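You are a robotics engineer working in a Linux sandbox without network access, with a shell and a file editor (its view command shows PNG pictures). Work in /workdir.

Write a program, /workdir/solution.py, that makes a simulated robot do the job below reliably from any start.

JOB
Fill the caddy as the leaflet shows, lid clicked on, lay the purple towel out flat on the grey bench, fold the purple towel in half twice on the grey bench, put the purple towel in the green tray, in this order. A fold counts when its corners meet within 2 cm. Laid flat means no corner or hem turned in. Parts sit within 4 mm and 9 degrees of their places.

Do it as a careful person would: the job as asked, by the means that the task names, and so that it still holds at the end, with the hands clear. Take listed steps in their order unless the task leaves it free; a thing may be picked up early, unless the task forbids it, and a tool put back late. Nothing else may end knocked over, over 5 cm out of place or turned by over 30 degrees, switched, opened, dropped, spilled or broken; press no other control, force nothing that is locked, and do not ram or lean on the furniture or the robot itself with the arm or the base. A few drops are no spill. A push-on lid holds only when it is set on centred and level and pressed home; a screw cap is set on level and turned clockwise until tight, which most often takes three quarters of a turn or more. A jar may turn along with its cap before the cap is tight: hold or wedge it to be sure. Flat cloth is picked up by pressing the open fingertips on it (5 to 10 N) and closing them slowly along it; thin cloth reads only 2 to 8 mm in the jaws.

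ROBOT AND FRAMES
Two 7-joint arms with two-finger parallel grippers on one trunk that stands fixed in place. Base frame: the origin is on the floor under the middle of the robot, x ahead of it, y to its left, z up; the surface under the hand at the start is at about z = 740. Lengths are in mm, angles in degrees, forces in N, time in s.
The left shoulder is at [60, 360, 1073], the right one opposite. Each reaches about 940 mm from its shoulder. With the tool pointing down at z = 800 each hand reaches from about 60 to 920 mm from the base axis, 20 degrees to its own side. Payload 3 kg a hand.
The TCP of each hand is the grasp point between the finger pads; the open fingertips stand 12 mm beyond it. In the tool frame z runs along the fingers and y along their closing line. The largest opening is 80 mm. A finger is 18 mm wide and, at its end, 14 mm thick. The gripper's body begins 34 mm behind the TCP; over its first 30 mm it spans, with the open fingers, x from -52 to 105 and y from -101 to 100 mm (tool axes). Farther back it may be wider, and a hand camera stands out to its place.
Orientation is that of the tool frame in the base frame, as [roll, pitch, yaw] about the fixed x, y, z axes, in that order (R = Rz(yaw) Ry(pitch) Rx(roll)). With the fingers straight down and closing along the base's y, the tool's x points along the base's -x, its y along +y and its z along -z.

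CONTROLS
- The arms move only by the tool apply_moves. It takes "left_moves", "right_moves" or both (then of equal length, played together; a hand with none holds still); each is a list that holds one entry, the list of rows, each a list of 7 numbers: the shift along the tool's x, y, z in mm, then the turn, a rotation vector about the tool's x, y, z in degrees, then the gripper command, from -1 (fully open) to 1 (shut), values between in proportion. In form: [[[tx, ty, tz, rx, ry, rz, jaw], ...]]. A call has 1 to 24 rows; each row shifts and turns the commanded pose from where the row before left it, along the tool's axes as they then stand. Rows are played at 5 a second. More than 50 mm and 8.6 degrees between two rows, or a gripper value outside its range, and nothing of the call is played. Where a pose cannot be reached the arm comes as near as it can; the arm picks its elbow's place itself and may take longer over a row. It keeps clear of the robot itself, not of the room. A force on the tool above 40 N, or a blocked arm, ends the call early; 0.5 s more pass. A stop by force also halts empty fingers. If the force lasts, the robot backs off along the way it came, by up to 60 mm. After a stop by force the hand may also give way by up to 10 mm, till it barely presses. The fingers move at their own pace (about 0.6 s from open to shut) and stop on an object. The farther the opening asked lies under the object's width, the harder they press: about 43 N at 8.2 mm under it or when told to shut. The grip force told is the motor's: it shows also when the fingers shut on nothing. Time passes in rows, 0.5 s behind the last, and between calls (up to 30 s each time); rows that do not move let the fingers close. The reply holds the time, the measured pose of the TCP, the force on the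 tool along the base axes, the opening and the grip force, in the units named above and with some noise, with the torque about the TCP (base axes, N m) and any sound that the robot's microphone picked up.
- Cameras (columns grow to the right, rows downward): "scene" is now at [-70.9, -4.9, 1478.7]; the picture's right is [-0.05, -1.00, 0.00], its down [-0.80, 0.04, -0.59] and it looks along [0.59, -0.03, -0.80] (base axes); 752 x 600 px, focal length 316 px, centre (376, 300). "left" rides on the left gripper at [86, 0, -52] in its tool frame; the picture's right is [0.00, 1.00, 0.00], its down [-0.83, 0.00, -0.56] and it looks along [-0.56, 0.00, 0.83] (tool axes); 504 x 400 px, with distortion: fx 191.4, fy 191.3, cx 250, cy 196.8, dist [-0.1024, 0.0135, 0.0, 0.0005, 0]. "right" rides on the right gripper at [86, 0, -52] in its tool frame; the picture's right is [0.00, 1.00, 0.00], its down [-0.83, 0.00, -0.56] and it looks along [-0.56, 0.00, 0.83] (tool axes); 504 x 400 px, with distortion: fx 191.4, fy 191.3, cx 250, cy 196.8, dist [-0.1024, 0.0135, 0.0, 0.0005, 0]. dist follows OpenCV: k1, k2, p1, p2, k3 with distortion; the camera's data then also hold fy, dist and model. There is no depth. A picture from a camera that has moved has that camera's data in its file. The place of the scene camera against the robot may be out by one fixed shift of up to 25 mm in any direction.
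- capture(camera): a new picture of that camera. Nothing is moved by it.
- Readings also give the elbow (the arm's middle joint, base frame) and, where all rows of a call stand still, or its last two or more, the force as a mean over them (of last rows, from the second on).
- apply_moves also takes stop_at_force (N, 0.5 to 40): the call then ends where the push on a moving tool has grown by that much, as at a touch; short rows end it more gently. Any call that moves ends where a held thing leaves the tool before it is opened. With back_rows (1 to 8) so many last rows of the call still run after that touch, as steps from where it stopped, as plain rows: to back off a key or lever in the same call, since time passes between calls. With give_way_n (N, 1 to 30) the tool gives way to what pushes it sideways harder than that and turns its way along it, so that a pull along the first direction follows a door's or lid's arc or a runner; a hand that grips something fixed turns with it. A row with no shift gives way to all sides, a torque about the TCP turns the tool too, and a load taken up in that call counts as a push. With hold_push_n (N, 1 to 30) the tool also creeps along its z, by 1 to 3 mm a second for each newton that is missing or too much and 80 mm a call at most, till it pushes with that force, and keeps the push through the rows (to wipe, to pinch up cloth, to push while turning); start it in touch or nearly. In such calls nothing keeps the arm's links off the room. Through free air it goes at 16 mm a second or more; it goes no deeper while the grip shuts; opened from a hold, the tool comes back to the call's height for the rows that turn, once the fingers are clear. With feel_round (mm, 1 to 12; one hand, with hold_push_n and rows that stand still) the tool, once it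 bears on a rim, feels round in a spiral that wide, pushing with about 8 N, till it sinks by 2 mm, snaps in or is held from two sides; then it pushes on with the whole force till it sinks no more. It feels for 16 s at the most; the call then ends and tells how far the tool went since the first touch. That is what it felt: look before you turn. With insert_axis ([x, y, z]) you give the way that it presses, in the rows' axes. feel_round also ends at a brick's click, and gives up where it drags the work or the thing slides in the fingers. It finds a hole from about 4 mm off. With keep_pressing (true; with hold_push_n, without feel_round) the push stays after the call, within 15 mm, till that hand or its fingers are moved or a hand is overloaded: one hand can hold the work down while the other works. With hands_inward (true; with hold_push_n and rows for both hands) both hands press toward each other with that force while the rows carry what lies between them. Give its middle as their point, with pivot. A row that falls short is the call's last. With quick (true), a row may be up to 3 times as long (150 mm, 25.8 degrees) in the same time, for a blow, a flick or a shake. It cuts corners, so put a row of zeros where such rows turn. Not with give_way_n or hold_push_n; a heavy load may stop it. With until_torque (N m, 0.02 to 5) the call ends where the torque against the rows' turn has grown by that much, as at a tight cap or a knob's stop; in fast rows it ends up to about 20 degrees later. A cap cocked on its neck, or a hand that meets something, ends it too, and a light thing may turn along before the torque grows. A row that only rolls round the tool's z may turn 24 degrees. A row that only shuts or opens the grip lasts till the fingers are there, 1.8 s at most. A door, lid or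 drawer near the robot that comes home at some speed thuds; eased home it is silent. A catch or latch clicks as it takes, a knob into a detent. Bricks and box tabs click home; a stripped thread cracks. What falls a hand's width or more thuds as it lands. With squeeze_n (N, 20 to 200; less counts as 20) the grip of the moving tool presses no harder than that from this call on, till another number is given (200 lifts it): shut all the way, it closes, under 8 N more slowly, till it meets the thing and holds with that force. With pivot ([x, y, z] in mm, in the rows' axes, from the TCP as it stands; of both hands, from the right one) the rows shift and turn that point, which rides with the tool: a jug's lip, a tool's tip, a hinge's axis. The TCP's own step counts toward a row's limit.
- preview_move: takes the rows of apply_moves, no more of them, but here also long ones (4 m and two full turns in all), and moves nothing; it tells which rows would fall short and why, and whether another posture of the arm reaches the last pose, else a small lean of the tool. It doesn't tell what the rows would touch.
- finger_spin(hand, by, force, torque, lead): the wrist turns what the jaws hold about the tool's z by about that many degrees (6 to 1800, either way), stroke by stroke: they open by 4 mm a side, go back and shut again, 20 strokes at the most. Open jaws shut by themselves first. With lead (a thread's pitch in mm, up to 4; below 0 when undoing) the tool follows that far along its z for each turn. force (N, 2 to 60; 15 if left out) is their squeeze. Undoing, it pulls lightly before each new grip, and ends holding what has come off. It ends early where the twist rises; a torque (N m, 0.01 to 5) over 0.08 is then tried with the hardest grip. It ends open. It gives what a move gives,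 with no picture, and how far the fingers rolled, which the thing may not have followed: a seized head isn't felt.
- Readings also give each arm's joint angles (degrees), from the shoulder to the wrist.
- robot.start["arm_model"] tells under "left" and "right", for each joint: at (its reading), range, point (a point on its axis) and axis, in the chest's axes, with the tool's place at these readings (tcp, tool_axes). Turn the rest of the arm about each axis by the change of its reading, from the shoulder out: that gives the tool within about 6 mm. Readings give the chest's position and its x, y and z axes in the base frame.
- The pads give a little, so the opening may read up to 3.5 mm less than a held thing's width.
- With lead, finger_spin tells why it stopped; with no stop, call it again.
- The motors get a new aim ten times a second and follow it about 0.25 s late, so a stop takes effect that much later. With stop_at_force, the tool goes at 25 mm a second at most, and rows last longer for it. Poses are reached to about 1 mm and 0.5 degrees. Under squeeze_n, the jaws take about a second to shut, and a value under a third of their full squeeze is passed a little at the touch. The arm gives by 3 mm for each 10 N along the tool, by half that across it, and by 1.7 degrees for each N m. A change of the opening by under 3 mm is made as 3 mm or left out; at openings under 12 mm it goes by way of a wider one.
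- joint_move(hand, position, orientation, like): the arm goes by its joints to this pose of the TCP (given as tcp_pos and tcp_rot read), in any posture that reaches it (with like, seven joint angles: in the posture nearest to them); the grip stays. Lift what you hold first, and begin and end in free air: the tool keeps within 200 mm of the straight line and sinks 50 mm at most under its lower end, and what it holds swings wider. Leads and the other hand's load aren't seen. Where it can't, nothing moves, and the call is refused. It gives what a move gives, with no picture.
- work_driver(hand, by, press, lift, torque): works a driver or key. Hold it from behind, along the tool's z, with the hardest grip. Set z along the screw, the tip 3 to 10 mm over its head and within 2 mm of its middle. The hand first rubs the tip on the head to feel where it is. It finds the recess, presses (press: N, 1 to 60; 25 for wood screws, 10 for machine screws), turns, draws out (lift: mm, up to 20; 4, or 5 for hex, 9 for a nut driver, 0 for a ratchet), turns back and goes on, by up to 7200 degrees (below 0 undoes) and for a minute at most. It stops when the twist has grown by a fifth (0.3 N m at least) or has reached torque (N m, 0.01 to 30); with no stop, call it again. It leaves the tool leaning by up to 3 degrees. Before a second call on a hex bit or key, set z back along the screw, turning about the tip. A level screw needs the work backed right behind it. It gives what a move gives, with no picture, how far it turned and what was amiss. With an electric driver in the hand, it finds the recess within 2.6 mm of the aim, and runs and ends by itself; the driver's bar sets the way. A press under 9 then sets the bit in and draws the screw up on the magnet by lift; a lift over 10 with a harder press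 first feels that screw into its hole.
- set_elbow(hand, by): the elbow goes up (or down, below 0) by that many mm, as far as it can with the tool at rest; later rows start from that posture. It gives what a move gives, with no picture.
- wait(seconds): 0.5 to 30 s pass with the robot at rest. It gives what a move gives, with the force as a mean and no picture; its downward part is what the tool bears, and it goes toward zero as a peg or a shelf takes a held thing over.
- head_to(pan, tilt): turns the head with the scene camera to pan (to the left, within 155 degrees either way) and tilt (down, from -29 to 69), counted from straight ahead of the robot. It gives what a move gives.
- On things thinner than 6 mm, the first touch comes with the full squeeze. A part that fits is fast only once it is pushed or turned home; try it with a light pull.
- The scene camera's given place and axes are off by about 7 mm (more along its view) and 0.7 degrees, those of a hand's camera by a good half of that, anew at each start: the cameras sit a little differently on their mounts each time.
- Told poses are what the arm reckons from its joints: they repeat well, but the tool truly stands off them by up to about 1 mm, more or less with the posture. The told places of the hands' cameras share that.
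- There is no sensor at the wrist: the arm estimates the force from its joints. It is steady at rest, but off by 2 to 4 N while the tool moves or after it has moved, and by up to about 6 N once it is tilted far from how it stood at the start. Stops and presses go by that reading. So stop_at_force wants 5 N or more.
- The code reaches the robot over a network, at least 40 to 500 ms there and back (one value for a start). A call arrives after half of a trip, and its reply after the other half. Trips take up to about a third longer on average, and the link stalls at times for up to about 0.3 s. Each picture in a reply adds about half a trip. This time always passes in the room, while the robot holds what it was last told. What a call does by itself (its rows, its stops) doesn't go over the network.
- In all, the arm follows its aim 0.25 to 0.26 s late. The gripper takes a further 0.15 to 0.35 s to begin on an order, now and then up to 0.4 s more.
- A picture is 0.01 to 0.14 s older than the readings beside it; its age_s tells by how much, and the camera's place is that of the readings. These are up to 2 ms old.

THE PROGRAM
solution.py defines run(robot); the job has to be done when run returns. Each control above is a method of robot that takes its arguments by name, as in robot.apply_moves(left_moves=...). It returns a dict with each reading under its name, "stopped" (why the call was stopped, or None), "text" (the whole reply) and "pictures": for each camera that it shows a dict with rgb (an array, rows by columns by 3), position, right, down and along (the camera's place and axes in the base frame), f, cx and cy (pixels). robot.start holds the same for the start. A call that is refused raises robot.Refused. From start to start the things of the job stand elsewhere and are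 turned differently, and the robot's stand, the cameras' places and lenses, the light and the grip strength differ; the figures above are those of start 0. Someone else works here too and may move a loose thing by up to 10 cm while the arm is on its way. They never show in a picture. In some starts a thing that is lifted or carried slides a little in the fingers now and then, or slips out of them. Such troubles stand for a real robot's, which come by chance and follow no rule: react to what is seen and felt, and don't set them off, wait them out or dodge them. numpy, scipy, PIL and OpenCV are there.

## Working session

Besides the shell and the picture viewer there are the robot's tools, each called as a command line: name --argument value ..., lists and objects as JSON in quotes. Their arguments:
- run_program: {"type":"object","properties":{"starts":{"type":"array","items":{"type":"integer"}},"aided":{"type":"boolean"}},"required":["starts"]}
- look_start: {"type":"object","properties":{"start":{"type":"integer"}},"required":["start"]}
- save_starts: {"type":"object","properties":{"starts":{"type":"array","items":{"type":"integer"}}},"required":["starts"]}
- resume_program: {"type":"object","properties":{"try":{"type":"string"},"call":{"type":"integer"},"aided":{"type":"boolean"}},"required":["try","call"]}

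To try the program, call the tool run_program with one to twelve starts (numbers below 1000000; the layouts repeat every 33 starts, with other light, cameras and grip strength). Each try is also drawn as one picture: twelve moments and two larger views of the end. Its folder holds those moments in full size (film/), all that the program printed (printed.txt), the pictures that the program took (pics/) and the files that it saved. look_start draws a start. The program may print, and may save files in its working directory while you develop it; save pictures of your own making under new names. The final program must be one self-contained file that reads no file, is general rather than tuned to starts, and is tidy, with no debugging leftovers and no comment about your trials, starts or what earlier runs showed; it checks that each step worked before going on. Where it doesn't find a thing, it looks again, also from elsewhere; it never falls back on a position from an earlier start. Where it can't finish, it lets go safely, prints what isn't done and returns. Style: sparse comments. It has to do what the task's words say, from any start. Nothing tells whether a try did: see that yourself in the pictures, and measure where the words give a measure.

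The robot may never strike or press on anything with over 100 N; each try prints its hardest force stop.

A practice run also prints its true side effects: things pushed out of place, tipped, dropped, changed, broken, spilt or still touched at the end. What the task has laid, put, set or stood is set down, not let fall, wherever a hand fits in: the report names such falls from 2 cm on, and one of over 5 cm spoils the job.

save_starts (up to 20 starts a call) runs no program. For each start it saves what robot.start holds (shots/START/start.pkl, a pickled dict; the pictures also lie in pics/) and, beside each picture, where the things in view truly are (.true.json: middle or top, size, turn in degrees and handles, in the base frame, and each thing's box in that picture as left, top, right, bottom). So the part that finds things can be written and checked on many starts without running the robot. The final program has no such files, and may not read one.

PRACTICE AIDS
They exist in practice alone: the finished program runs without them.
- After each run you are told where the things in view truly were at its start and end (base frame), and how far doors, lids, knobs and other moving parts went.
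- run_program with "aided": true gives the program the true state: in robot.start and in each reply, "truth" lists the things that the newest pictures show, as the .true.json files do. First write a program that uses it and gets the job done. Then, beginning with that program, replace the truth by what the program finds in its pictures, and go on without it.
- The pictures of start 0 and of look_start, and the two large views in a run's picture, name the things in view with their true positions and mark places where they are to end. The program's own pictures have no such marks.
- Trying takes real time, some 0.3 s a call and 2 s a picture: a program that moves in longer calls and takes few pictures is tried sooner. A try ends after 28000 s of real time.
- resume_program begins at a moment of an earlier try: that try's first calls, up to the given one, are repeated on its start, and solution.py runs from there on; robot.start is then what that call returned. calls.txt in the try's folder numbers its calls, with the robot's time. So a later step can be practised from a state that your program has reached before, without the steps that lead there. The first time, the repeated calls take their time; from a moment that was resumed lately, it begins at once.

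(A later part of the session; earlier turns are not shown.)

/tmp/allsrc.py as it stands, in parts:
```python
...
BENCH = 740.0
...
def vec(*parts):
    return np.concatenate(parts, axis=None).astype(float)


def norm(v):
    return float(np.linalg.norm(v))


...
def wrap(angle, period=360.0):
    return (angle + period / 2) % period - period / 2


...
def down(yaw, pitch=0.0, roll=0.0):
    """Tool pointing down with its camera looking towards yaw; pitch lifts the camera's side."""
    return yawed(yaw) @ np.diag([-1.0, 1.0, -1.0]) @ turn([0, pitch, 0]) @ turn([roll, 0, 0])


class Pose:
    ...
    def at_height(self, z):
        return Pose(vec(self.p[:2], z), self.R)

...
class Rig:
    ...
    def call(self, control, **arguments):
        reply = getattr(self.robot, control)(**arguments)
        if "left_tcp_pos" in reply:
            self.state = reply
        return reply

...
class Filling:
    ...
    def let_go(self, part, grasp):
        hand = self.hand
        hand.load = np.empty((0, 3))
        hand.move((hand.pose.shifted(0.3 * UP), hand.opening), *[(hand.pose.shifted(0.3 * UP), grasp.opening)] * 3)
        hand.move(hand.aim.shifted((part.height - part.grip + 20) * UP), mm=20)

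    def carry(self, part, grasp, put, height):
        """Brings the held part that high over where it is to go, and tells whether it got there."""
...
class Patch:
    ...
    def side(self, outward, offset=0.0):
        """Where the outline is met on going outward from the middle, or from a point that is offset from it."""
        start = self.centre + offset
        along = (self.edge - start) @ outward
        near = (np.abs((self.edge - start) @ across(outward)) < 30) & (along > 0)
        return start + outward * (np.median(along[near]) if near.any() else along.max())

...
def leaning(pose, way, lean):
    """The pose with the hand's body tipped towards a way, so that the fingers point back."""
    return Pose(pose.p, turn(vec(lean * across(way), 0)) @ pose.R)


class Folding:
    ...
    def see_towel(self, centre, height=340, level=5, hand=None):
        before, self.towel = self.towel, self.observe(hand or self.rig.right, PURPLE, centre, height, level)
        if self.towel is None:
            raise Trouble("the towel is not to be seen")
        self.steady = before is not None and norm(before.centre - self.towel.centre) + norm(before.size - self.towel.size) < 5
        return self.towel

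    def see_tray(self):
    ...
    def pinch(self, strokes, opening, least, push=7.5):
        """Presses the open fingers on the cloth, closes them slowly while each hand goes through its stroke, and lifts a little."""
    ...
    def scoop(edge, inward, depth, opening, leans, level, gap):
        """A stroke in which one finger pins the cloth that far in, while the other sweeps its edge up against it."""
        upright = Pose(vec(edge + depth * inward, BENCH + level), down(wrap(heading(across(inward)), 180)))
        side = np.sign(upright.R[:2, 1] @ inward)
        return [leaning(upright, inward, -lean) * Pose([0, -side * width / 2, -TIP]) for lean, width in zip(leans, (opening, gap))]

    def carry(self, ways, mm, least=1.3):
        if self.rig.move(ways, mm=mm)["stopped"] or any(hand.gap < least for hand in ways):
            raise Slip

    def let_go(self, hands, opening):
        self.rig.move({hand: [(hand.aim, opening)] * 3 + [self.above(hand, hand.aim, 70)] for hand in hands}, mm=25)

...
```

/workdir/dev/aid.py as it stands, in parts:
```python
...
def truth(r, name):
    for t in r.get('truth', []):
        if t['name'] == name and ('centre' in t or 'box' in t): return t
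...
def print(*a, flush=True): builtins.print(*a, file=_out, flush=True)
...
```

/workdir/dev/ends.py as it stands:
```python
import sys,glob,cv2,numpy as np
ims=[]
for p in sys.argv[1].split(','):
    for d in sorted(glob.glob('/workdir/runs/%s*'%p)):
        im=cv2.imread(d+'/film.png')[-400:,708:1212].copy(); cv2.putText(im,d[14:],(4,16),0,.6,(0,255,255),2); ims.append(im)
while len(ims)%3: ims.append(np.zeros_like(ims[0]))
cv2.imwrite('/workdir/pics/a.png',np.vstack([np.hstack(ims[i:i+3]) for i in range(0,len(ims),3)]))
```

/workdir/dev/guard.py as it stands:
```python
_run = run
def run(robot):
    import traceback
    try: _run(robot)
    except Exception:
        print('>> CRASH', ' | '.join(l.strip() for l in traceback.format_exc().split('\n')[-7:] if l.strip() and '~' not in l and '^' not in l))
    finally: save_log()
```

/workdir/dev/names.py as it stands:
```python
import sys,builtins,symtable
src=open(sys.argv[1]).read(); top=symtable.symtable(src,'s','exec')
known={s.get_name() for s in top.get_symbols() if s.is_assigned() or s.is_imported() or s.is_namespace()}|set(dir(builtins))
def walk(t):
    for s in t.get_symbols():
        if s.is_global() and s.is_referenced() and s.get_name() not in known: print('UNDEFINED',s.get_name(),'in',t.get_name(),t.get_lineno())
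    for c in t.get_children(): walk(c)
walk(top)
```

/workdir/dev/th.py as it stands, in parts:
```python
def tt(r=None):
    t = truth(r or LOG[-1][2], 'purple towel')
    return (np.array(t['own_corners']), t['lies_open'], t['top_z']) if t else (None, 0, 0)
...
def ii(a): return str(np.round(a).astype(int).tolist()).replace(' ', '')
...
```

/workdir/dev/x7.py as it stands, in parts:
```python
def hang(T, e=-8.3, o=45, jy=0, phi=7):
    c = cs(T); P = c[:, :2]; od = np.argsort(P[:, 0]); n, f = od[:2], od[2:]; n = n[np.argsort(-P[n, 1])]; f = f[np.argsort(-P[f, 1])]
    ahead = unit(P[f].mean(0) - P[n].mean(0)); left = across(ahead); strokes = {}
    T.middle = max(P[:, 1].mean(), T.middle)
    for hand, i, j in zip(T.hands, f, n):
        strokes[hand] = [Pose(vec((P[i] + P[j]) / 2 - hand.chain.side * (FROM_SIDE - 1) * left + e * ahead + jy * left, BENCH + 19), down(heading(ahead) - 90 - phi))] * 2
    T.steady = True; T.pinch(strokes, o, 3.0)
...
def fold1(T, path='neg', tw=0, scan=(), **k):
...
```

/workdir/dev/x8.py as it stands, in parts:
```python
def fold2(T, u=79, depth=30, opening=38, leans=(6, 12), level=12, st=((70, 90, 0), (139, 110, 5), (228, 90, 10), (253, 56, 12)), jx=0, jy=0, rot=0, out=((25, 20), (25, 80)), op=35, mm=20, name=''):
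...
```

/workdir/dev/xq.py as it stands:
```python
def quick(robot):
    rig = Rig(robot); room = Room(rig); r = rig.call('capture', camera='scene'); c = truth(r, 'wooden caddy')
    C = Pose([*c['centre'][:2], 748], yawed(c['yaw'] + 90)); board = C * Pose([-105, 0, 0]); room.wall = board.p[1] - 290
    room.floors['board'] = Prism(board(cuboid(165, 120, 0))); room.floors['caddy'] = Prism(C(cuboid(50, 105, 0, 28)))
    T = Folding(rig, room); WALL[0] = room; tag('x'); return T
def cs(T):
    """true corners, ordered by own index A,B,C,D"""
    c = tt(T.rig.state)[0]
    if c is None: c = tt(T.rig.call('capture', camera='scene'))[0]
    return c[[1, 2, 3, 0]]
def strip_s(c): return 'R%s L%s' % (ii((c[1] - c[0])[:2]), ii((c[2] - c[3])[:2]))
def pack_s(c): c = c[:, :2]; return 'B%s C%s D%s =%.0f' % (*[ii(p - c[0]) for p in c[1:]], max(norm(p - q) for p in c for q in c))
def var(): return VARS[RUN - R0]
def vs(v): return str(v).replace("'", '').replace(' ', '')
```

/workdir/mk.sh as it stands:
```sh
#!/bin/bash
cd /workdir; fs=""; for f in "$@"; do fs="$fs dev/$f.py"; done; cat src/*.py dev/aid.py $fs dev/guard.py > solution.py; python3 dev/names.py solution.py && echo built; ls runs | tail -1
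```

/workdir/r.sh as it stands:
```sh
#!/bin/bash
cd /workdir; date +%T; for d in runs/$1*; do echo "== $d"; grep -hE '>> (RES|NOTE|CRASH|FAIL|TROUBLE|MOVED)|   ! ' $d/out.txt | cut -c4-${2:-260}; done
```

resume_program --try "051_start50" --call 56 --aided true

```text
start 50: the program ran to its end; ended at 138 s after 10 calls; force stops 0; side effects: none; picture: runs/070_start50/film.png
truly, at the start (base frame, mm): hand cream jar middle [453.0, -173.0, 765.0], turned -90.0 degrees; nail oil bottle middle [353.0, -300.0, 781.0], turned 117.0 degrees; sanding block middle [297.0, -181.0, 760.0], turned 110.0 degrees; nail file middle [316.0, -275.0, 805.0], turned -90.0 degrees; cuticle stick middle [317.0, -312.0, 805.0], turned -90.0 degrees; dotting pen middle [318.0, -352.0, 806.0], turned -90.0 degrees; dusting brush middle [407.0, -291.0, 787.0], turned 65.0 degrees; cream jar lid middle [377.0, -199.0, 754.0], turned 147.0 degrees; purple towel middle [444.0, 48.0, 754.0], its own corners [[460.0, 60.0, 743.0], [557.0, -28.0, 746.0], [390.0, -109.0, 743.0], [325.0, 146.0, 743.0]], 48% lying open; grey bench top [648.0, 52.0, 740.0], turned -90.0 degrees; green tray top [476.0, 382.0, 744.0], turned -108.0 degrees; wooden caddy middle [558.0, -253.0, 762.0], turned -90.0 degrees; caddy work board middle [453.0, -253.0, 755.0], turned -90.0 degrees; green tray middle [476.0, 382.0, 749.0], turned -108.0 degrees; caddy leaflet middle [816.0, -6.0, 873.0], turned -75.0 degrees; pink t-shirt middle [762.0, 486.0, 775.0], its own corners (two of the hem, then the upper outer ends) [[786.0, 426.0, 741.0], [739.0, 476.0, 741.0], [772.0, 593.0, 741.0], [800.0, 510.0, 741.0]], the middle of its top edge [783.0, 502.0, 817.0], 17% lying open
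truly, at the end (base frame, mm): hand cream jar middle [453.0, -173.0, 765.0], turned -90.0 degrees; sanding block middle [297.0, -181.0, 760.0], turned 110.0 degrees; dusting brush middle [407.0, -291.0, 787.0], turned 65.0 degrees; cream jar lid middle [377.0, -199.0, 754.0], turned 147.0 degrees; purple towel middle [426.0, -41.0, 753.0], its own corners [[348.0, -116.0, 758.0], [341.0, -88.0, 744.0], [351.0, -95.0, 749.0], [361.0, -126.0, 744.0]], 28% lying open; grey bench top [648.0, 52.0, 740.0], turned -90.0 degrees; green tray top [476.0, 382.0, 744.0], turned -108.0 degrees; caddy work board middle [453.0, -253.0, 755.0], turned -90.0 degrees; wooden caddy middle [558.0, -253.0, 762.0], turned -90.0 degrees; green tray middle [476.0, 382.0, 749.0], turned -108.0 degrees; caddy leaflet middle [816.0, -6.0, 873.0], turned -75.0 degrees; pink t-shirt middle [762.0, 486.0, 775.0], its own corners (two of the hem, then the upper outer ends) [[786.0, 426.0, 741.0], [739.0, 476.0, 741.0], [772.0, 593.0, 741.0], [800.0, 510.0, 741.0]], the middle of its top edge [783.0, 502.0, 817.0], 17% lying open
```

```bash
cd /workdir; ./r.sh '06[89]' 400; ./r.sh 070 400; python3 dev/ends.py 068,069,070
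```

```text
07:45:39
== runs/068_start50
RES {u:60,depth:36,opening:44} gap 4.8 lift C[32,23,38] D[18,24,26] A[-4,7] | C[40,56,106] D[29,63,95] A[-4,7] | held C[38,25,75] D[28,32,64] A[-4,7] | END B[9,-6] C[17,-25] D[12,8] z[5,9,15,31] A[-4,7] =33 top 37
== runs/069_start50
RES {u:60,depth:44,opening:52} gap 6.8 lift C[13,13,66] D[17,31,30] A[-2,5] | C[15,41,111] D[19,79,85] A[-2,5] | held C[15,8,75] D[17,51,51] A[-2,5] | END B[10,-8] C[21,-38] D[5,-26] z[4,8,13,22] A[-2,5] =43 top 47
07:45:39
== runs/070_start50
RES {u:79,depth:40,opening:48} gap 6.8 lift C[23,21,62] D[16,32,45] A[-3,7] | C[27,30,115] D[21,68,104] A[-3,7] | held C[27,0,79] D[21,41,72] A[-3,7] | END B[10,-7] C[20,-38] D[7,-28] z[4,9,4,18] A[-3,7] =43 top 40
```

```bash
cd /workdir; cat > dev/x10.py <<'EOF'
def run(robot):
    T = quick(robot); a, b = var(); s = fold1(T, **a); print('>> RES', vs(a), s[s.index('END'):])
    print('>> RES', vs(b), fold2(T, **b))
EOF
cat > dev/vars.py <<'EOF'
R0 = 71
def S(stop, z=56): return ((70, 90, 0), (135, 110, 5), (stop - 25, 90, 10), (stop, z, 12))
VARS = [(dict(phi=0), dict(u=65, depth=42, opening=50, st=S(232))), (dict(phi=0, e=-6.8, jy=2), dict(u=79, depth=46, opening=54, st=S(228))), (dict(phi=0, e=-9.8, jy=-2), dict(u=65, depth=50, opening=58, st=S(224)))]
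EOF
sed -i 's/^def vs(v).*/def vs(v): return str({k: w[-1] if k == "st" else w for k, w in v.items()}).replace("\x27", "").replace(" ", "")/' dev/xq.py
./mk.sh vars th xq x7 x8 x10
```

```text
built
070_start50
```

resume_program --try "053_start34" --call 38 --aided true

```text
start 34: the program ran to its end; ended at 136 s after 26 calls; force stops 0; side effects: none; picture: runs/071_start34/film.png
truly, at the start (base frame, mm): hand cream jar middle [460.0, -186.0, 765.0], turned -140.0 degrees; nail oil bottle middle [390.0, -272.0, 781.0], turned 7.0 degrees; sanding block middle [296.0, -214.0, 760.0], turned -22.0 degrees; nail file middle [316.0, -275.0, 805.0], turned -90.0 degrees; cuticle stick middle [317.0, -312.0, 805.0], turned -90.0 degrees; dotting pen middle [318.0, -352.0, 806.0], turned -90.0 degrees; dusting brush middle [474.0, -287.0, 787.0], turned 163.0 degrees; cream jar lid middle [388.0, -213.0, 754.0], turned -90.0 degrees; purple towel middle [444.0, 48.0, 754.0], its own corners [[460.0, 60.0, 743.0], [557.0, -28.0, 746.0], [390.0, -109.0, 743.0], [325.0, 146.0, 743.0]], 48% lying open; grey bench top [648.0, 52.0, 740.0], turned -90.0 degrees; green tray top [421.0, 373.0, 744.0], turned -103.0 degrees; wooden caddy middle [558.0, -253.0, 762.0], turned -90.0 degrees; caddy work board middle [453.0, -253.0, 755.0], turned -90.0 degrees; caddy leaflet middle [795.0, 15.0, 873.0], turned -105.0 degrees; green tray middle [421.0, 373.0, 749.0], turned -103.0 degrees; pink t-shirt middle [762.0, 486.0, 775.0], its own corners (two of the hem, then the upper outer ends) [[786.0, 426.0, 741.0], [739.0, 476.0, 741.0], [772.0, 593.0, 741.0], [800.0, 510.0, 741.0]], the middle of its top edge [783.0, 502.0, 817.0], 17% lying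 open
truly, at the end (base frame, mm): hand cream jar middle [460.0, -186.0, 765.0], turned -140.0 degrees; nail oil bottle middle [390.0, -272.0, 781.0], turned 7.0 degrees; sanding block middle [296.0, -214.0, 760.0], turned -22.0 degrees; dusting brush middle [474.0, -287.0, 787.0], turned 163.0 degrees; cream jar lid middle [388.0, -213.0, 754.0], turned -90.0 degrees; purple towel middle [426.0, -26.0, 752.0], its own corners [[344.0, -83.0, 762.0], [343.0, -88.0, 745.0], [350.0, -94.0, 749.0], [352.0, -100.0, 757.0]], 27% lying open; grey bench top [648.0, 52.0, 740.0], turned -90.0 degrees; green tray top [421.0, 373.0, 744.0], turned -103.0 degrees; caddy work board middle [453.0, -253.0, 755.0], turned -90.0 degrees; wooden caddy middle [558.0, -253.0, 762.0], turned -90.0 degrees; green tray middle [421.0, 373.0, 749.0], turned -103.0 degrees; caddy leaflet middle [795.0, 15.0, 873.0], turned -105.0 degrees; pink t-shirt middle [762.0, 486.0, 775.0], its own corners (two of the hem, then the upper outer ends) [[786.0, 426.0, 741.0], [739.0, 476.0, 741.0], [772.0, 593.0, 741.0], [800.0, 510.0, 741.0]], the middle of its top edge [783.0, 502.0, 817.0], 17% lying open
```

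resume_program --try "053_start34" --call 38 --aided true

```text
start 34: the program ran to its end; ended at 135 s after 26 calls; force stops 0; side effects: none; picture: runs/072_start34/film.png
truly, at the start (base frame, mm): hand cream jar middle [460.0, -186.0, 765.0], turned -140.0 degrees; nail oil bottle middle [390.0, -272.0, 781.0], turned 7.0 degrees; sanding block middle [296.0, -214.0, 760.0], turned -22.0 degrees; nail file middle [316.0, -275.0, 805.0], turned -90.0 degrees; cuticle stick middle [317.0, -312.0, 805.0], turned -90.0 degrees; dotting pen middle [318.0, -352.0, 806.0], turned -90.0 degrees; dusting brush middle [474.0, -287.0, 787.0], turned 163.0 degrees; cream jar lid middle [388.0, -213.0, 754.0], turned -90.0 degrees; purple towel middle [444.0, 48.0, 754.0], its own corners [[460.0, 60.0, 743.0], [557.0, -28.0, 746.0], [390.0, -109.0, 743.0], [325.0, 146.0, 743.0]], 48% lying open; grey bench top [648.0, 52.0, 740.0], turned -90.0 degrees; green tray top [421.0, 373.0, 744.0], turned -103.0 degrees; wooden caddy middle [558.0, -253.0, 762.0], turned -90.0 degrees; caddy work board middle [453.0, -253.0, 755.0], turned -90.0 degrees; caddy leaflet middle [795.0, 15.0, 873.0], turned -105.0 degrees; green tray middle [421.0, 373.0, 749.0], turned -103.0 degrees; pink t-shirt middle [762.0, 486.0, 775.0], its own corners (two of the hem, then the upper outer ends) [[786.0, 426.0, 741.0], [739.0, 476.0, 741.0], [772.0, 593.0, 741.0], [800.0, 510.0, 741.0]], the middle of its top edge [783.0, 502.0, 817.0], 17% lying open
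truly, at the end (base frame, mm): hand cream jar middle [460.0, -186.0, 765.0], turned -140.0 degrees; nail oil bottle middle [390.0, -272.0, 781.0], turned 7.0 degrees; sanding block middle [296.0, -214.0, 760.0], turned -22.0 degrees; dusting brush middle [474.0, -287.0, 787.0], turned 163.0 degrees; cream jar lid middle [388.0, -213.0, 754.0], turned -90.0 degrees; purple towel middle [429.0, -29.0, 752.0], its own corners [[354.0, -88.0, 761.0], [352.0, -96.0, 743.0], [351.0, -99.0, 748.0], [362.0, -106.0, 757.0]], 27% lying open; grey bench top [648.0, 52.0, 740.0], turned -90.0 degrees; green tray top [421.0, 373.0, 744.0], turned -103.0 degrees; caddy work board middle [453.0, -253.0, 755.0], turned -90.0 degrees; wooden caddy middle [558.0, -253.0, 762.0], turned -90.0 degrees; green tray middle [421.0, 373.0, 749.0], turned -103.0 degrees; caddy leaflet middle [795.0, 15.0, 873.0], turned -105.0 degrees; pink t-shirt middle [762.0, 486.0, 775.0], its own corners (two of the hem, then the upper outer ends) [[786.0, 426.0, 741.0], [739.0, 476.0, 741.0], [772.0, 593.0, 741.0], [800.0, 510.0, 741.0]], the middle of its top edge [783.0, 502.0, 817.0], 17% lying open
```

resume_program --try "053_start34" --call 38 --aided true

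```text
start 34: the program ran to its end; ended at 142 s after 26 calls; force stops 0; side effects: none; picture: runs/073_start34/film.png
truly, at the start (base frame, mm): hand cream jar middle [460.0, -186.0, 765.0], turned -140.0 degrees; nail oil bottle middle [390.0, -272.0, 781.0], turned 7.0 degrees; sanding block middle [296.0, -214.0, 760.0], turned -22.0 degrees; nail file middle [316.0, -275.0, 805.0], turned -90.0 degrees; cuticle stick middle [317.0, -312.0, 805.0], turned -90.0 degrees; dotting pen middle [318.0, -352.0, 806.0], turned -90.0 degrees; dusting brush middle [474.0, -287.0, 787.0], turned 163.0 degrees; cream jar lid middle [388.0, -213.0, 754.0], turned -90.0 degrees; purple towel middle [444.0, 48.0, 754.0], its own corners [[460.0, 60.0, 743.0], [557.0, -28.0, 746.0], [390.0, -109.0, 743.0], [325.0, 146.0, 743.0]], 48% lying open; grey bench top [648.0, 52.0, 740.0], turned -90.0 degrees; green tray top [421.0, 373.0, 744.0], turned -103.0 degrees; wooden caddy middle [558.0, -253.0, 762.0], turned -90.0 degrees; caddy work board middle [453.0, -253.0, 755.0], turned -90.0 degrees; caddy leaflet middle [795.0, 15.0, 873.0], turned -105.0 degrees; green tray middle [421.0, 373.0, 749.0], turned -103.0 degrees; pink t-shirt middle [762.0, 486.0, 775.0], its own corners (two of the hem, then the upper outer ends) [[786.0, 426.0, 741.0], [739.0, 476.0, 741.0], [772.0, 593.0, 741.0], [800.0, 510.0, 741.0]], the middle of its top edge [783.0, 502.0, 817.0], 17% lying open
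truly, at the end (base frame, mm): hand cream jar middle [460.0, -186.0, 765.0], turned -140.0 degrees; nail oil bottle middle [390.0, -272.0, 781.0], turned 7.0 degrees; sanding block middle [296.0, -214.0, 760.0], turned -22.0 degrees; dusting brush middle [474.0, -287.0, 787.0], turned 163.0 degrees; cream jar lid middle [388.0, -213.0, 754.0], turned -90.0 degrees; purple towel middle [425.0, -18.0, 752.0], its own corners [[346.0, -76.0, 762.0], [343.0, -83.0, 746.0], [356.0, -88.0, 749.0], [350.0, -92.0, 759.0]], 26% lying open; grey bench top [648.0, 52.0, 740.0], turned -90.0 degrees; green tray top [421.0, 373.0, 744.0], turned -103.0 degrees; caddy work board middle [453.0, -253.0, 755.0], turned -90.0 degrees; wooden caddy middle [558.0, -253.0, 762.0], turned -90.0 degrees; green tray middle [421.0, 373.0, 749.0], turned -103.0 degrees; caddy leaflet middle [795.0, 15.0, 873.0], turned -105.0 degrees; pink t-shirt middle [762.0, 486.0, 775.0], its own corners (two of the hem, then the upper outer ends) [[786.0, 426.0, 741.0], [739.0, 476.0, 741.0], [772.0, 593.0, 741.0], [800.0, 510.0, 741.0]], the middle of its top edge [783.0, 502.0, 817.0], 17% lying open
```

```bash
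cd /workdir; ./r.sh '07[1-3]' 400; python3 dev/ends.py 071,072,073
```

```text
07:57:54
== runs/071_start34
RES {phi:0} END R[7,-5] L[5,-4] top 15
RES {u:65,depth:42,opening:50,st:(232,56,12)} gap 11.6 lift C[23,28,45] D[13,33,30] A[-2,5] | C[24,70,113] D[14,97,88] A[-2,5] | held C[24,42,80] D[14,73,57] A[-2,4] | END B[7,-6] C[9,-12] D[1,5] z[5,9,17,22] A[-2,4] =19 top 34
== runs/072_start34
RES {phi:0,e:-6.8,jy:2} END R[-1,-3] L[8,-3] top 22
RES {u:79,depth:46,opening:54,st:(228,56,12)} gap 9.9 lift C[26,33,41] D[18,37,29] A[-1,4] | C[23,102,86] D[14,107,80] A[-1,4] | held C[23,78,55] D[14,82,49] A[-1,4] | END B[-1,-3] C[10,-10] D[2,8] z[3,8,17,21] A[-1,4] =20 top 32
== runs/073_start34
RES {phi:0,e:-9.8,jy:-2} END R[12,-6] L[2,-5] top 20
RES {u:65,depth:50,opening:58,st:(224,56,12)} gap 8.9 lift C[16,28,36] D[19,32,23] A[-2,4] | C[18,103,84] D[15,108,77] A[-2,3] | held C[18,80,53] D[14,85,46] A[-1,1] | END B[13,-4] C[7,-9] D[3,7] z[6,9,19,22] A[-2,1] =16 top 34
```

```bash
cd /workdir; cat > dev/seq.py <<'EOF'
import sys,glob,re,numpy as np
for p in sys.argv[1].split(','):
  for d in sorted(glob.glob('/workdir/runs/%s*'%p)):
    print('==',d[14:]); last=''; lo,hi=map(int,sys.argv[2].split('-'))
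    for l in open(d+'/out.txt'):
        if l.startswith('#'): last=l
        if l.startswith('     live') and lo<=int(last.split()[0][1:])<=hi:
            c=np.array(eval(l.split()[1]))[[1,2,3,0]]
            P=[np.array(eval(x)) for x in re.findall(r' p(\[.*?\])',last)]
            print(last.split()[0],'hand',[(x[[0,2]]-[0,740]).round().astype(int).tolist() for x in P[-1:]],re.findall(r'gap (\S+)',last),'A',(c[0]-[0,0,740]).tolist(),'R',(c[1]-c[0]).tolist(),'L',(c[2]-c[3]).tolist(),'top',float(l.split()[2])-740)
EOF
python3 dev/seq.py 071,072,073 7-18
```

```text
== 071_start34
#7 hand [[434, 16]] ['4.0', '4.0'] A [584, -85, 4] R [-284, -19, -1] L [-286, -19, 0] top 20.0
#8 hand [[434, 47]] ['4.0', '4.0'] A [580, -82, 4] R [-274, -20, -1] L [-269, -21, 0] top 46.0
#9 hand [[316, 191]] ['3.8', '3.8'] A [308, -89, 24] R [-5, -6, 18] L [-4, -4, 22] top 187.0
#10 hand [[418, 77]] ['3.6', '3.8'] A [313, -91, 5] R [7, -6, 2] L [1, -5, 6] top 74.0
#11 hand [[467, 41]] ['3.6', '3.8'] A [335, -92, 5] R [7, -5, 2] L [1, -4, 6] top 39.0
#12 hand [[492, 32]] ['3.6', '3.8'] A [356, -91, 5] R [7, -6, 2] L [5, -4, 6] top 29.0
#13 hand [[491, 28]] ['3.6', '3.6'] A [348, -91, 5] R [7, -6, 2] L [5, -4, 6] top 24.0
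#14 hand [[491, 26]] ['29.6', '30.6'] A [345, -92, 5] R [7, -5, 2] L [5, -4, 6] top 28.0
#15 hand [[516, 149]] ['29.6', '30.6'] A [345, -92, 5] R [7, -5, 2] L [5, -4, 6] top 15.0
#16 hand [[430, 298]] ['29.6'] A [345, -92, 5] R [7, -5, 2] L [5, -4, 6] top 15.0
#17 hand [[515, 149]] ['50.5'] A [345, -92, 5] R [7, -5, 2] L [5, -4, 6] top 15.0
#18 hand [[515, 149]] ['50.5'] A [345, -92, 5] R [7, -5, 2] L [5, -4, 6] top 15.0
== 072_start34
#7 hand [[436, 16]] ['4.4', '4.0'] A [587, -85, 3] R [-278, -20, 0] L [-285, -22, 0] top 20.0
#8 hand [[435, 47]] ['4.4', '4.0'] A [578, -82, 3] R [-268, -22, 0] L [-267, -26, 0] top 47.0
#9 hand [[316, 190]] ['4.2', '4.0'] A [324, -94, 29] R [-26, -7, 19] L [-3, -7, 17] top 189.0
#10 hand [[416, 77]] ['4.2', '4.0'] A [320, -96, 3] R [-19, 1, 0] L [3, -5, 6] top 76.0
#11 hand [[467, 41]] ['4.4', '4.0'] A [348, -97, 3] R [-11, 0, 3] L [4, -4, 6] top 41.0
#12 hand [[492, 32]] ['4.2', '4.0'] A [363, -96, 3] R [-1, -3, 5] L [8, -3, 6] top 33.0
#13 hand [[490, 28]] ['4.2', '4.0'] A [355, -97, 3] R [0, -3, 5] L [8, -2, 6] top 27.0
#14 hand [[490, 26]] ['30.2', '30.0'] A [353, -100, 3] R [-1, -3, 5] L [8, -3, 6] top 24.0
#15 hand [[515, 149]] ['30.2', '30.0'] A [353, -100, 3] R [-1, -3, 5] L [8, -3, 6] top 22.0
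#16 hand [[428, 299]] ['30.2'] A [353, -100, 3] R [-1, -3, 5] L [8, -3, 6] top 22.0
#17 hand [[515, 149]] ['54.0'] A [353, -100, 3] R [-1, -3, 5] L [8, -3, 6] top 22.0
#18 hand [[515, 149]] ['54.0'] A [353, -100, 3] R [-1, -3, 5] L [8, -3, 6] top 22.0
== 073_start34
#7 hand [[433, 16]] ['4.2', '4.2'] A [582, -87, 3] R [-284, -17, 0] L [-298, -17, 0] top 16.0
#8 hand [[432, 46]] ['4.0', '4.2'] A [577, -88, 4] R [-271, -15, -1] L [-288, -15, 0] top 45.0
#9 hand [[317, 189]] ['3.8', '4.0'] A [306, -89, 23] R [-6, -4, 18] L [-3, -6, 16] top 189.0
#10 hand [[417, 75]] ['3.6', '3.8'] A [308, -88, 5] R [9, -5, 3] L [1, -5, 6] top 75.0
#11 hand [[467, 40]] ['3.6', '3.8'] A [338, -88, 5] R [8, -5, 3] L [1, -5, 6] top 40.0
#12 hand [[492, 29]] ['3.6', '3.8'] A [352, -82, 7] R [13, -6, 1] L [1, -5, 6] top 32.0
#13 hand [[490, 26]] ['3.4', '3.6'] A [346, -84, 7] R [13, -6, 1] L [2, -5, 6] top 30.0
#14 hand [[490, 25]] ['30.4', '30.4'] A [345, -84, 7] R [12, -6, 1] L [1, -5, 6] top 31.0
#15 hand [[515, 149]] ['30.6', '30.4'] A [345, -84, 7] R [12, -6, 1] L [2, -5, 6] top 20.0
#16 hand [[430, 299]] ['30.6'] A [345, -84, 7] R [12, -6, 1] L [2, -5, 6] top 20.0
#17 hand [[515, 149]] ['58.3'] A [345, -84, 7] R [12, -6, 1] L [2, -5, 6] top 20.0
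#18 hand [[515, 149]] ['58.3'] A [345, -84, 7] R [12, -6, 1] L [2, -5, 6] top 20.0
```

View /workdir/pics/a.png

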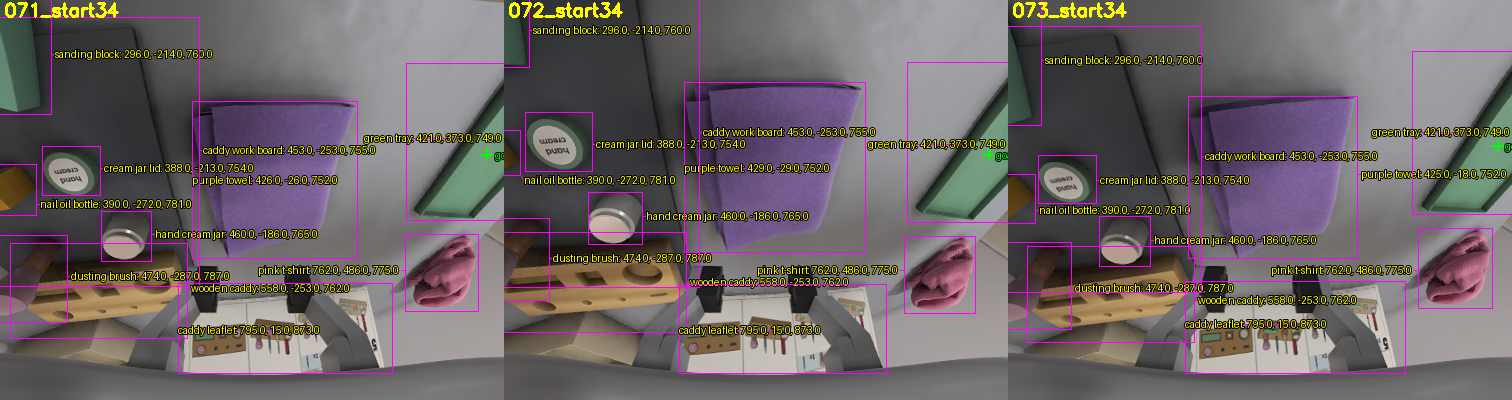

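```bash
cd /workdir; grep -h ">> RES" runs/052*/out.txt runs/053*/out.txt runs/05[6-9]*/out.txt | cut -c8-210; for d in runs/054*; do echo $d; grep -A1 "fold_across apply" $d/out.txt | grep live | python3 -c "
import sys,numpy as np
for l in sys.stdin:
    c=np.array(eval(l.split()[1]))[[1,2,3,0]]; print(' A',c[0].tolist(),'R',(c[1]-c[0]).tolist(),'L',(c[2]-c[3]).tolist())
" | head -14; done
```

```text
base hang [[-13,-136,26],[-21,-140,29],[-32,135,28],[-10,135,29]] mid R[-10,-3] L[-17,-2] end R[-7,-2] L[-16,-4] Ax 33 [4.2, 4.4]
l0 hang [[-8,-137,27],[-16,-140,27],[-18,137,26],[-2,134,27]] mid R[-9,-3] L[-17,-1] end R[-7,-1] L[-16,-2] Ax 39 [4.0, 4.4]
lneg hang [[-15,-137,30],[-23,-138,27],[-26,138,27],[-11,135,28]] mid R[-6,-1] L[-16,3] end R[-7,-1] L[-16,2] Ax 31 [4.0, 4.2]
l45 hang [[-192,-131,173],[-201,-135,178],[-210,139,186],[-194,140,186]] mid R[-6,-4] L[-15,-1] end R[-11,-4] L[-14,-1] Ax 23 [4.0, 4.4]
steep hang [[-180,-131,172],[-186,-132,171],[-206,140,184],[-189,138,182]] mid R[-9,-2] L[-15,0] end R[-7,-1] L[-15,0] Ax -16 [4.0, 4.2]
long hang [[-174,-131,171],[-180,-132,170],[-204,141,184],[-188,139,183]] mid R[-7,-1] L[-16,1] end R[-7,-1] L[-15,0] Ax 79 [4.0, 4.2]
ym hang [[-178,-102,172],[-185,-103,171],[-208,168,182],[-190,166,181]] mid R[-7,-1] L[-17,1] end R[-7,-1] L[-15,1] Ax 18 [4.0, 4.2]
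yp hang [[-178,-131,172],[-185,-132,171],[-206,140,182],[-189,138,181]] mid R[-7,-1] L[-16,1] end R[-7,-2] L[-16,0] Ax 20 [4.0, 4.2]
ylate hang [[-162,-101,171],[-169,-102,171],[-191,169,180],[-174,169,181]] mid R[-7,-2] L[-16,1] end R[-7,-1] L[-15,1] Ax 19 [4.0, 4.2]
tw hang [[-202,-126,173],[-209,-127,173],[-176,140,181],[-158,137,181]] mid R[-7,-1] L[-16,3] end R[-8,-1] L[-15,1] Ax 16 [4.0, 4.2]
dz hang [[-184,-113,161],[-190,-114,160],[-215,150,202],[-197,149,200]] mid R[-6,-3] L[-17,1] end R[-10,-3] L[-17,0] Ax 16 [4.0, 4.2]
dzm hang [[-170,-150,191],[-178,-151,191],[-201,121,164],[-184,121,164]] mid R[-7,-2] L[-15,0] end R[-7,-2] L[-16,-1] Ax 16 [4.0, 4.2]
slack hang [[-168,-132,172],[-173,-133,172],[-201,141,183],[-188,141,183]] mid R[-7,-1] L[-12,0] end R[-7,-1] L[-15,-1] Ax 19 [4.0, 4.2]
fast hang [[-172,-131,172],[-179,-133,172],[-200,138,181],[-184,137,180]] mid R[-7,-2] L[-14,1] end R[-6,-2] L[-16,0] Ax 17 [4.0, 4.2]
base2 hang [[-173,-132,174],[-180,-133,173],[-207,139,182],[-190,138,180]] mid R[-6,-2] L[-15,0] end R[-8,-3] L[-16,0] Ax 16 [4.0, 4.0]
back R[-7,-3] L[-16,0]
cyc R[-7,-3] L[-17,0]
up R[-7,-3] L[-16,0]
base hang [[-4,-134,23],[-19,-141,42],[-25,133,41],[-17,139,22]] mid R[2,-3] L[9,-6] end R[7,-3] L[11,-6] Ax 32 [4.5, 4.2]
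l0 hang [[1,-136,24],[-8,-142,41],[-15,133,38],[-7,138,19]] mid R[1,-4] L[10,-5] end R[6,-3] L[12,-5] Ax 38 [4.5, 4.2]
lneg hang [[21,-137,28],[13,-141,42],[-1,133,38],[9,137,17]] mid R[-10,-5] L[-8,-4] end R[-6,-4] L[-7,-3] Ax 12 [4.5, 3.9]
l45 hang [[18,-137,23],[10,-141,36],[33,135,37],[44,137,17]] mid R[-15,-4] L[-9,-2] end R[-12,-3] L[-10,-1] Ax 227 [4.5, 3.9]
steep hang [[110,-141,145],[84,-146,149],[92,130,142],[100,129,125]] mid R[-23,-3] L[-11,2] end R[-16,-3] L[-11,2] Ax 303 [4.5, 3.6]
long hang [[99,-144,145],[75,-147,150],[91,129,141],[99,128,124]] mid R[-25,-1] L[-9,1] end R[-18,-3] L[-10,2] Ax 332 [4.5, 3.4]
ym hang [[94,-114,145],[71,-116,150],[91,160,141],[99,159,124]] mid R[-26,-3] L[-8,2] end R[-21,-3] L[-11,2] Ax 314 [4.5, 3.4]
yp hang [[100,-144,145],[82,-146,151],[92,130,140],[101,129,124]] mid R[-24,-2] L[-8,1] end R[-20,-2] L[-10,1] Ax 313 [4.5, 3.4]
ylate hang [[101,-113,144],[80,-117,150],[94,159,141],[103,159,124]] mid R[-22,-3] L[-9,0] end R[-21,-3] L[-9,1] Ax 305 [4.5, 3.4]
tw hang [[102,-132,141],[83,-135,149],[99,139,163],[106,141,146]] mid R[-14,-2] L[-10,-1] end R[-29,-5] L[-10,2] Ax 321 [4.5, 3.4]
dz hang [[118,-143,157],[103,-151,165],[77,124,146],[85,127,129]] mid R[-14,-7] L[-9,-1] end R[-27,-4] L[-9,2] Ax 317 [4.5, 3.4]
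dzm hang [[98,-160,188],[73,-164,192],[105,105,133],[114,103,122]] mid R[-24,-4] L[-9,3] end R[-30,-9] L[-10,2] Ax 322 [4.5, 3.4]
slack hang [[115,-156,183],[77,-162,192],[90,108,139],[96,109,125]] mid R[-40,-6] L[-5,-1] end R[-31,-8] L[-11,2] Ax 325 [4.5, 3.4]
fast hang [[114,-154,181],[82,-162,190],[90,110,139],[97,110,126]] mid R[-37,-5] L[-9,1] end R[-30,-9] L[-10,3] Ax 326 [4.5, 3.4]
base2 hang [[114,-154,182],[84,-162,191],[89,110,139],[96,110,127]] mid R[-26,-7] L[-9,0] end R[-30,-8] L[-10,2] Ax 323 [4.5, 3.4]
back R[-33,-5] L[-8,2]
cyc R[-21,-8] L[-9,3]
up R[-25,-6] L[-9,3]
{phi:12,path:steep} hang R[-6,-15] L[-1,-14] z[23,46,43,23] Ax0 held R[2,-12] L[0,-15] Ax-2 END R[3,-13] L[-1,-15] top 24 [166,291]
{phi:24,path:mid} hang R[4,-29] L[-16,-32] z[27,57,46,26] Ax-25 held R[16,-28] L[9,-29] Ax18 END R[16,-28] L[9,-29] top 21 [171,302]
{phi:20,path:base} hang R[-9,-28] L[-22,-27] z[24,55,47,27] Ax-6 held R[22,-24] L[9,-27] Ax29 END R[23,-24] L[8,-27] top 22 [174,299]
{phi:6,back:(5,10,15,20,25,30)} hang R[-15,-6,17] L[-2,-3,18] held R[7,-2] L[13,-2] | 5: R[7,-2] L[13,-2] Ax352 | 10: R[7,-2] L[12,-2] Ax351 | 15: R[7,-2] L[13,-2] Ax349 | 20: R[7,-1] L[13,-2] Ax344 | 25
{} hang R[-11,-5,14] L[1,-5,19] | R[1,-4] L[3,-7] Ax319 | R[2,-4] L[4,-6] Ax360 held R[3,-4] L[6,-5] Ax377 back R[2,-5] L[5,-6] Ax369 END R[2,-5] L[5,-5] top 24
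{phi:0,tw:-14,scan:(0,-25,-14)} hang R[-8,-6,12] L[-6,-6,3] t0 R[-13,-8,10] L[-8,-7,3] t-25 R[-4,-4,12] L[-5,-4,3] t-14 R[-8,-6,11] L[-7,-5,3] | R[-18,-7] L[-33,-6] Ax323 | R[-14,-5] L[-22,-4] Ax349 held
{phi:11,jy:3} hang R[-14,-23,37] L[4,-21,15] | R[-13,-15] L[-5,-18] Ax317 | R[-6,-15] L[-4,-17] Ax346 held R[-1,-16] L[-4,-18] Ax365 back R[-2,-17] L[-4,-18] Ax355 END R[-1,-17] L[-5,-18] top 21
runs/054_start22
 A [313, -196, 764] R [-16, -16, 21] L [-6, -10, 23]
 A [308, -200, 743] R [4, -14, 1] L [-14, -16, 0]
 A [308, -199, 743] R [4, -14, 1] L [-15, -15, 0]
 A [308, -199, 743] R [3, -14, 1] L [-10, -14, 4]
 A [308, -198, 767] R [-14, -13, 16] L [-3, -13, 20]
 A [313, -198, 743] R [-4, -13, 4] L [7, -12, 5]
 A [313, -198, 743] R [-3, -14, 4] L [7, -13, 5]
 A [313, -198, 743] R [-3, -15, 4] L [7, -13, 5]
runs/054_start24
 A [321, -93, 767] R [-20, -20, 22] L [-6, -16, 19]
 A [317, -98, 743] R [-7, -18, 0] L [-15, -19, 0]
 A [316, -98, 743] R [-6, -19, 0] L [-15, -20, 0]
 A [317, -98, 743] R [11, -24, 0] L [-17, -26, 0]
runs/054_start5
 A [312, -94, 762] R [-24, -19, 21] L [-7, -14, 19]
 A [320, -100, 743] R [-10, -18, 0] L [-17, -19, 0]
 A [320, -101, 743] R [-10, -17, 0] L [-17, -18, 0]
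 A [321, -101, 743] R [-8, -17, 0] L [-16, -19, 0]
```

```bash
cd /workdir; sed -i 's/down(heading(ahead) - 90 - phi))\] \* 2/down(heading(ahead) - 90 - (phi[hand is T.rig.right] if isinstance(phi, tuple) else phi)))] * 2/' dev/x7.py
cat > dev/vars.py <<'EOF'
R0 = 74
def S(stop, z=56): return ((70, 90, 0), (135, 110, 5), (stop - 25, 90, 10), (stop, z, 12))
F = dict(u=72, depth=46, opening=54, st=S(228))
VARS = [(dict(phi=(13, 0)), F), (dict(phi=(0, 13)), F)]
EOF
./mk.sh vars th xq x7 x8 x10
```

```text
built
073_start34
```

resume_program --try "053_start34" --call 38 --aided true

```text
start 34: the program ran to its end; ended at 145 s after 26 calls; force stops 0; side effects: none; picture: runs/074_start34/film.png
truly, at the start (base frame, mm): hand cream jar middle [460.0, -186.0, 765.0], turned -140.0 degrees; nail oil bottle middle [390.0, -272.0, 781.0], turned 7.0 degrees; sanding block middle [296.0, -214.0, 760.0], turned -22.0 degrees; nail file middle [316.0, -275.0, 805.0], turned -90.0 degrees; cuticle stick middle [317.0, -312.0, 805.0], turned -90.0 degrees; dotting pen middle [318.0, -352.0, 806.0], turned -90.0 degrees; dusting brush middle [474.0, -287.0, 787.0], turned 163.0 degrees; cream jar lid middle [388.0, -213.0, 754.0], turned -90.0 degrees; purple towel middle [444.0, 48.0, 754.0], its own corners [[460.0, 60.0, 743.0], [557.0, -28.0, 746.0], [390.0, -109.0, 743.0], [325.0, 146.0, 743.0]], 48% lying open; grey bench top [648.0, 52.0, 740.0], turned -90.0 degrees; green tray top [421.0, 373.0, 744.0], turned -103.0 degrees; wooden caddy middle [558.0, -253.0, 762.0], turned -90.0 degrees; caddy work board middle [453.0, -253.0, 755.0], turned -90.0 degrees; caddy leaflet middle [795.0, 15.0, 873.0], turned -105.0 degrees; green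 tray middle [421.0, 373.0, 749.0], turned -103.0 degrees; pink t-shirt middle [762.0, 486.0, 775.0], its own corners (two of the hem, then the upper outer ends) [[786.0, 426.0, 741.0], [739.0, 476.0, 741.0], [772.0, 593.0, 741.0], [800.0, 510.0, 741.0]], the middle of its top edge [783.0, 502.0, 817.0], 17% lying open
truly, at the end (base frame, mm): hand cream jar middle [460.0, -186.0, 765.0], turned -140.0 degrees; nail oil bottle middle [390.0, -272.0, 781.0], turned 7.0 degrees; sanding block middle [296.0, -214.0, 760.0], turned -22.0 degrees; dusting brush middle [474.0, -287.0, 787.0], turned 163.0 degrees; cream jar lid middle [388.0, -213.0, 754.0], turned -90.0 degrees; purple towel middle [425.0, -15.0, 754.0], its own corners [[350.0, -62.0, 758.0], [339.0, -75.0, 747.0], [352.0, -90.0, 746.0], [361.0, -73.0, 756.0]], 28% lying open; grey bench top [648.0, 52.0, 740.0], turned -90.0 degrees; green tray top [421.0, 373.0, 744.0], turned -103.0 degrees; caddy work board middle [453.0, -253.0, 755.0], turned -90.0 degrees; wooden caddy middle [558.0, -253.0, 762.0], turned -90.0 degrees; green tray middle [421.0, 373.0, 749.0], turned -103.0 degrees; caddy leaflet middle [795.0, 15.0, 873.0], turned -105.0 degrees; pink t-shirt middle [762.0, 486.0, 775.0], its own corners (two of the hem, then the upper outer ends) [[786.0, 426.0, 741.0], [739.0, 476.0, 741.0], [772.0, 593.0, 741.0], [800.0, 510.0, 741.0]], the middle of its top edge [783.0, 502.0, 817.0], 17% lying open
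```

resume_program --try "053_start34" --call 38 --aided true

```text
start 34: the program ran to its end; ended at 92 s after 10 calls; force stops 0; side effects: ct towel is still touched; picture: runs/075_start34/film.png
truly, at the start (base frame, mm): hand cream jar middle [460.0, -186.0, 765.0], turned -140.0 degrees; nail oil bottle middle [390.0, -272.0, 781.0], turned 7.0 degrees; sanding block middle [296.0, -214.0, 760.0], turned -22.0 degrees; nail file middle [316.0, -275.0, 805.0], turned -90.0 degrees; cuticle stick middle [317.0, -312.0, 805.0], turned -90.0 degrees; dotting pen middle [318.0, -352.0, 806.0], turned -90.0 degrees; dusting brush middle [474.0, -287.0, 787.0], turned 163.0 degrees; cream jar lid middle [388.0, -213.0, 754.0], turned -90.0 degrees; purple towel middle [444.0, 48.0, 754.0], its own corners [[460.0, 60.0, 743.0], [557.0, -28.0, 746.0], [390.0, -109.0, 743.0], [325.0, 146.0, 743.0]], 48% lying open; grey bench top [648.0, 52.0, 740.0], turned -90.0 degrees; green tray top [421.0, 373.0, 744.0], turned -103.0 degrees; wooden caddy middle [558.0, -253.0, 762.0], turned -90.0 degrees; caddy work board middle [453.0, -253.0, 755.0], turned -90.0 degrees; caddy leaflet middle [795.0, 15.0, 873.0], turned -105.0 degrees; green tray middle [421.0, 373.0, 749.0], turned -103.0 degrees; pink t-shirt middle [762.0, 486.0, 775.0], its own corners (two of the hem, then the upper outer ends) [[786.0, 426.0, 741.0], [739.0, 476.0, 741.0], [772.0, 593.0, 741.0], [800.0, 510.0, 741.0]], the middle of its top edge [783.0, 502.0, 817.0], 17% lying open
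truly, at the end (base frame, mm): hand cream jar middle [460.0, -186.0, 765.0], turned -140.0 degrees; nail oil bottle middle [390.0, -272.0, 781.0], turned 7.0 degrees; sanding block middle [296.0, -214.0, 760.0], turned -22.0 degrees; nail file middle [316.0, -275.0, 805.0], turned -90.0 degrees; cuticle stick middle [317.0, -312.0, 805.0], turned -90.0 degrees; dotting pen middle [318.0, -352.0, 806.0], turned -90.0 degrees; dusting brush middle [474.0, -287.0, 787.0], turned 163.0 degrees; cream jar lid middle [388.0, -213.0, 754.0], turned -90.0 degrees; purple towel middle [434.0, 47.0, 749.0], its own corners [[568.0, 201.0, 743.0], [592.0, -77.0, 743.0], [300.0, -108.0, 743.0], [275.0, 168.0, 743.0]], 90% lying open; grey bench top [648.0, 52.0, 740.0], turned -90.0 degrees; green tray top [421.0, 373.0, 744.0], turned -103.0 degrees; caddy work board middle [453.0, -253.0, 755.0], turned -90.0 degrees; green tray middle [421.0, 373.0, 749.0], turned -103.0 degrees; wooden caddy middle [558.0, -253.0, 762.0], turned -90.0 degrees; caddy leaflet middle [795.0, 15.0, 873.0], turned -105.0 degrees
```

```bash
cd /workdir; ./r.sh '07[45]' 400; python3 dev/seq.py 074,075 9-12
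```

```text
08:04:37
== runs/074_start34
RES {phi:(13,0)} END R[14,-14] L[1,-14] top 17
RES {u:72,depth:46,opening:54,st:(228,56,12)} gap 7.0 lift C[4,9,48] D[9,12,50] A[-1,4] | C[20,22,56] D[25,34,64] A[-1,5] | held C[22,4,19] D[18,16,31] A[-1,5] | END B[14,-14] C[22,3] D[10,13] z[7,6,16,18] A[-1,5] =28 top 39
== runs/075_start34
FAIL x pinch Slip() [2.9, 4.2]
CRASH File "solution.py", line 1792, in carry | try: return _carry(self, ways, mm, least) | File "solution.py", line 1522, in carry | raise Slip | <run_path>.Slip
== 074_start34
#9 hand [[316, 190]] ['4.2', '5.5'] A [299, -80, 20] R [4, -11, 21] L [-28, -21, 22] top 191.0
#10 hand [[416, 76]] ['4.2', '5.3'] A [302, -81, 7] R [13, -13, -1] L [-9, -17, 6] top 77.0
#11 hand [[466, 40]] ['4.2', '5.3'] A [333, -82, 7] R [13, -13, -1] L [0, -14, 6] top 40.0
#12 hand [[491, 30]] ['4.2', '5.3'] A [349, -81, 7] R [14, -14, -1] L [1, -14, 6] top 30.0
== 075_start34
#9 hand [[434, 16]] ['2.9', '4.2'] A [591, -82, 3] R [-294, -24, 0] L [-298, -26, 0] top 18.0
#10 hand [[433, 47]] ['2.9', '4.2'] A [592, -77, 3] R [-292, -31, 0] L [-293, -33, 0] top 45.0
```

```bash
cd /workdir; cat > dev/x11.py <<'EOF'
def drawin(T, depth=38, opening=52, leans=(10, 25), level=22, push=10, lift=60, zin=60, zend=42, on=48, u=0, op=40, mm=18, lean=0):
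    if T.tray is None:
        t = truth(T.rig.call('capture', camera='scene'), 'green tray'); yaw = wrap(t['yaw'], 180); yaw = wrap(yaw, 90)
        T.middle = 40; T.see_tray()
    tray = T.tray; towel = T.see_towel(cs(T)[0, :2] + [80, 70], 260, 12); T.steady = True
    hand, way, inward = T.rig.left, towel.axes[:, 1], tray.axes[:, 1]
    def st(M): c = cs(T); d = (c[:, :2] - c[0, :2]) @ M; return 'B%s C%s D%s =%.0f' % (*[ii(p) for p in d[1:]], max(norm(p - q) for p in d for q in d))
    msg = st(towel.axes)
    T.pinch({hand: T.scoop(towel.side(way) + u * towel.axes[:, 0], -way, depth, opening, leans, level, 10)}, opening, 3, push); msg += ' | gap %.1f %s' % (hand.gap, st(towel.axes))
    rim = tray.size[1] / 2
    stations = [(-rim, zin)] * bool((tray.centre - hand.aim.p[:2]) @ inward > rim) + [(0, zin), (on, zend)]
    P = [hand.aim.at_height(BENCH + lift)] + [leaning(Pose(vec(tray.centre + o * inward, BENCH + z), down(tray.yaw)), inward, lean) for o, z in stations]
    T.carry({hand: P[:-2]}, mm); msg += ' | rim ' + st(tray.axes)
    T.carry({hand: P[-2:]}, mm); msg += ' | in ' + st(tray.axes)
    T.let_go([hand], op); c = cs(T)
    return msg + ' | END %s z%s top %d A%s' % (st(tray.axes), ii(c[:, 2] - 740), tt(T.rig.state)[2] - 740, ii((c[0, :2] - tray.centre) @ tray.axes))
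def run(robot):
    T = quick(robot); print('>> RES', vs(var()), drawin(T, **var()))
EOF
cat > dev/vars.py <<'EOF'
R0 = 76
VARS = [dict(), dict(depth=26, opening=40), dict(lift=100, zin=100, lean=0)]
EOF
./mk.sh vars th xq x11
```

```text
built
075_start34
```

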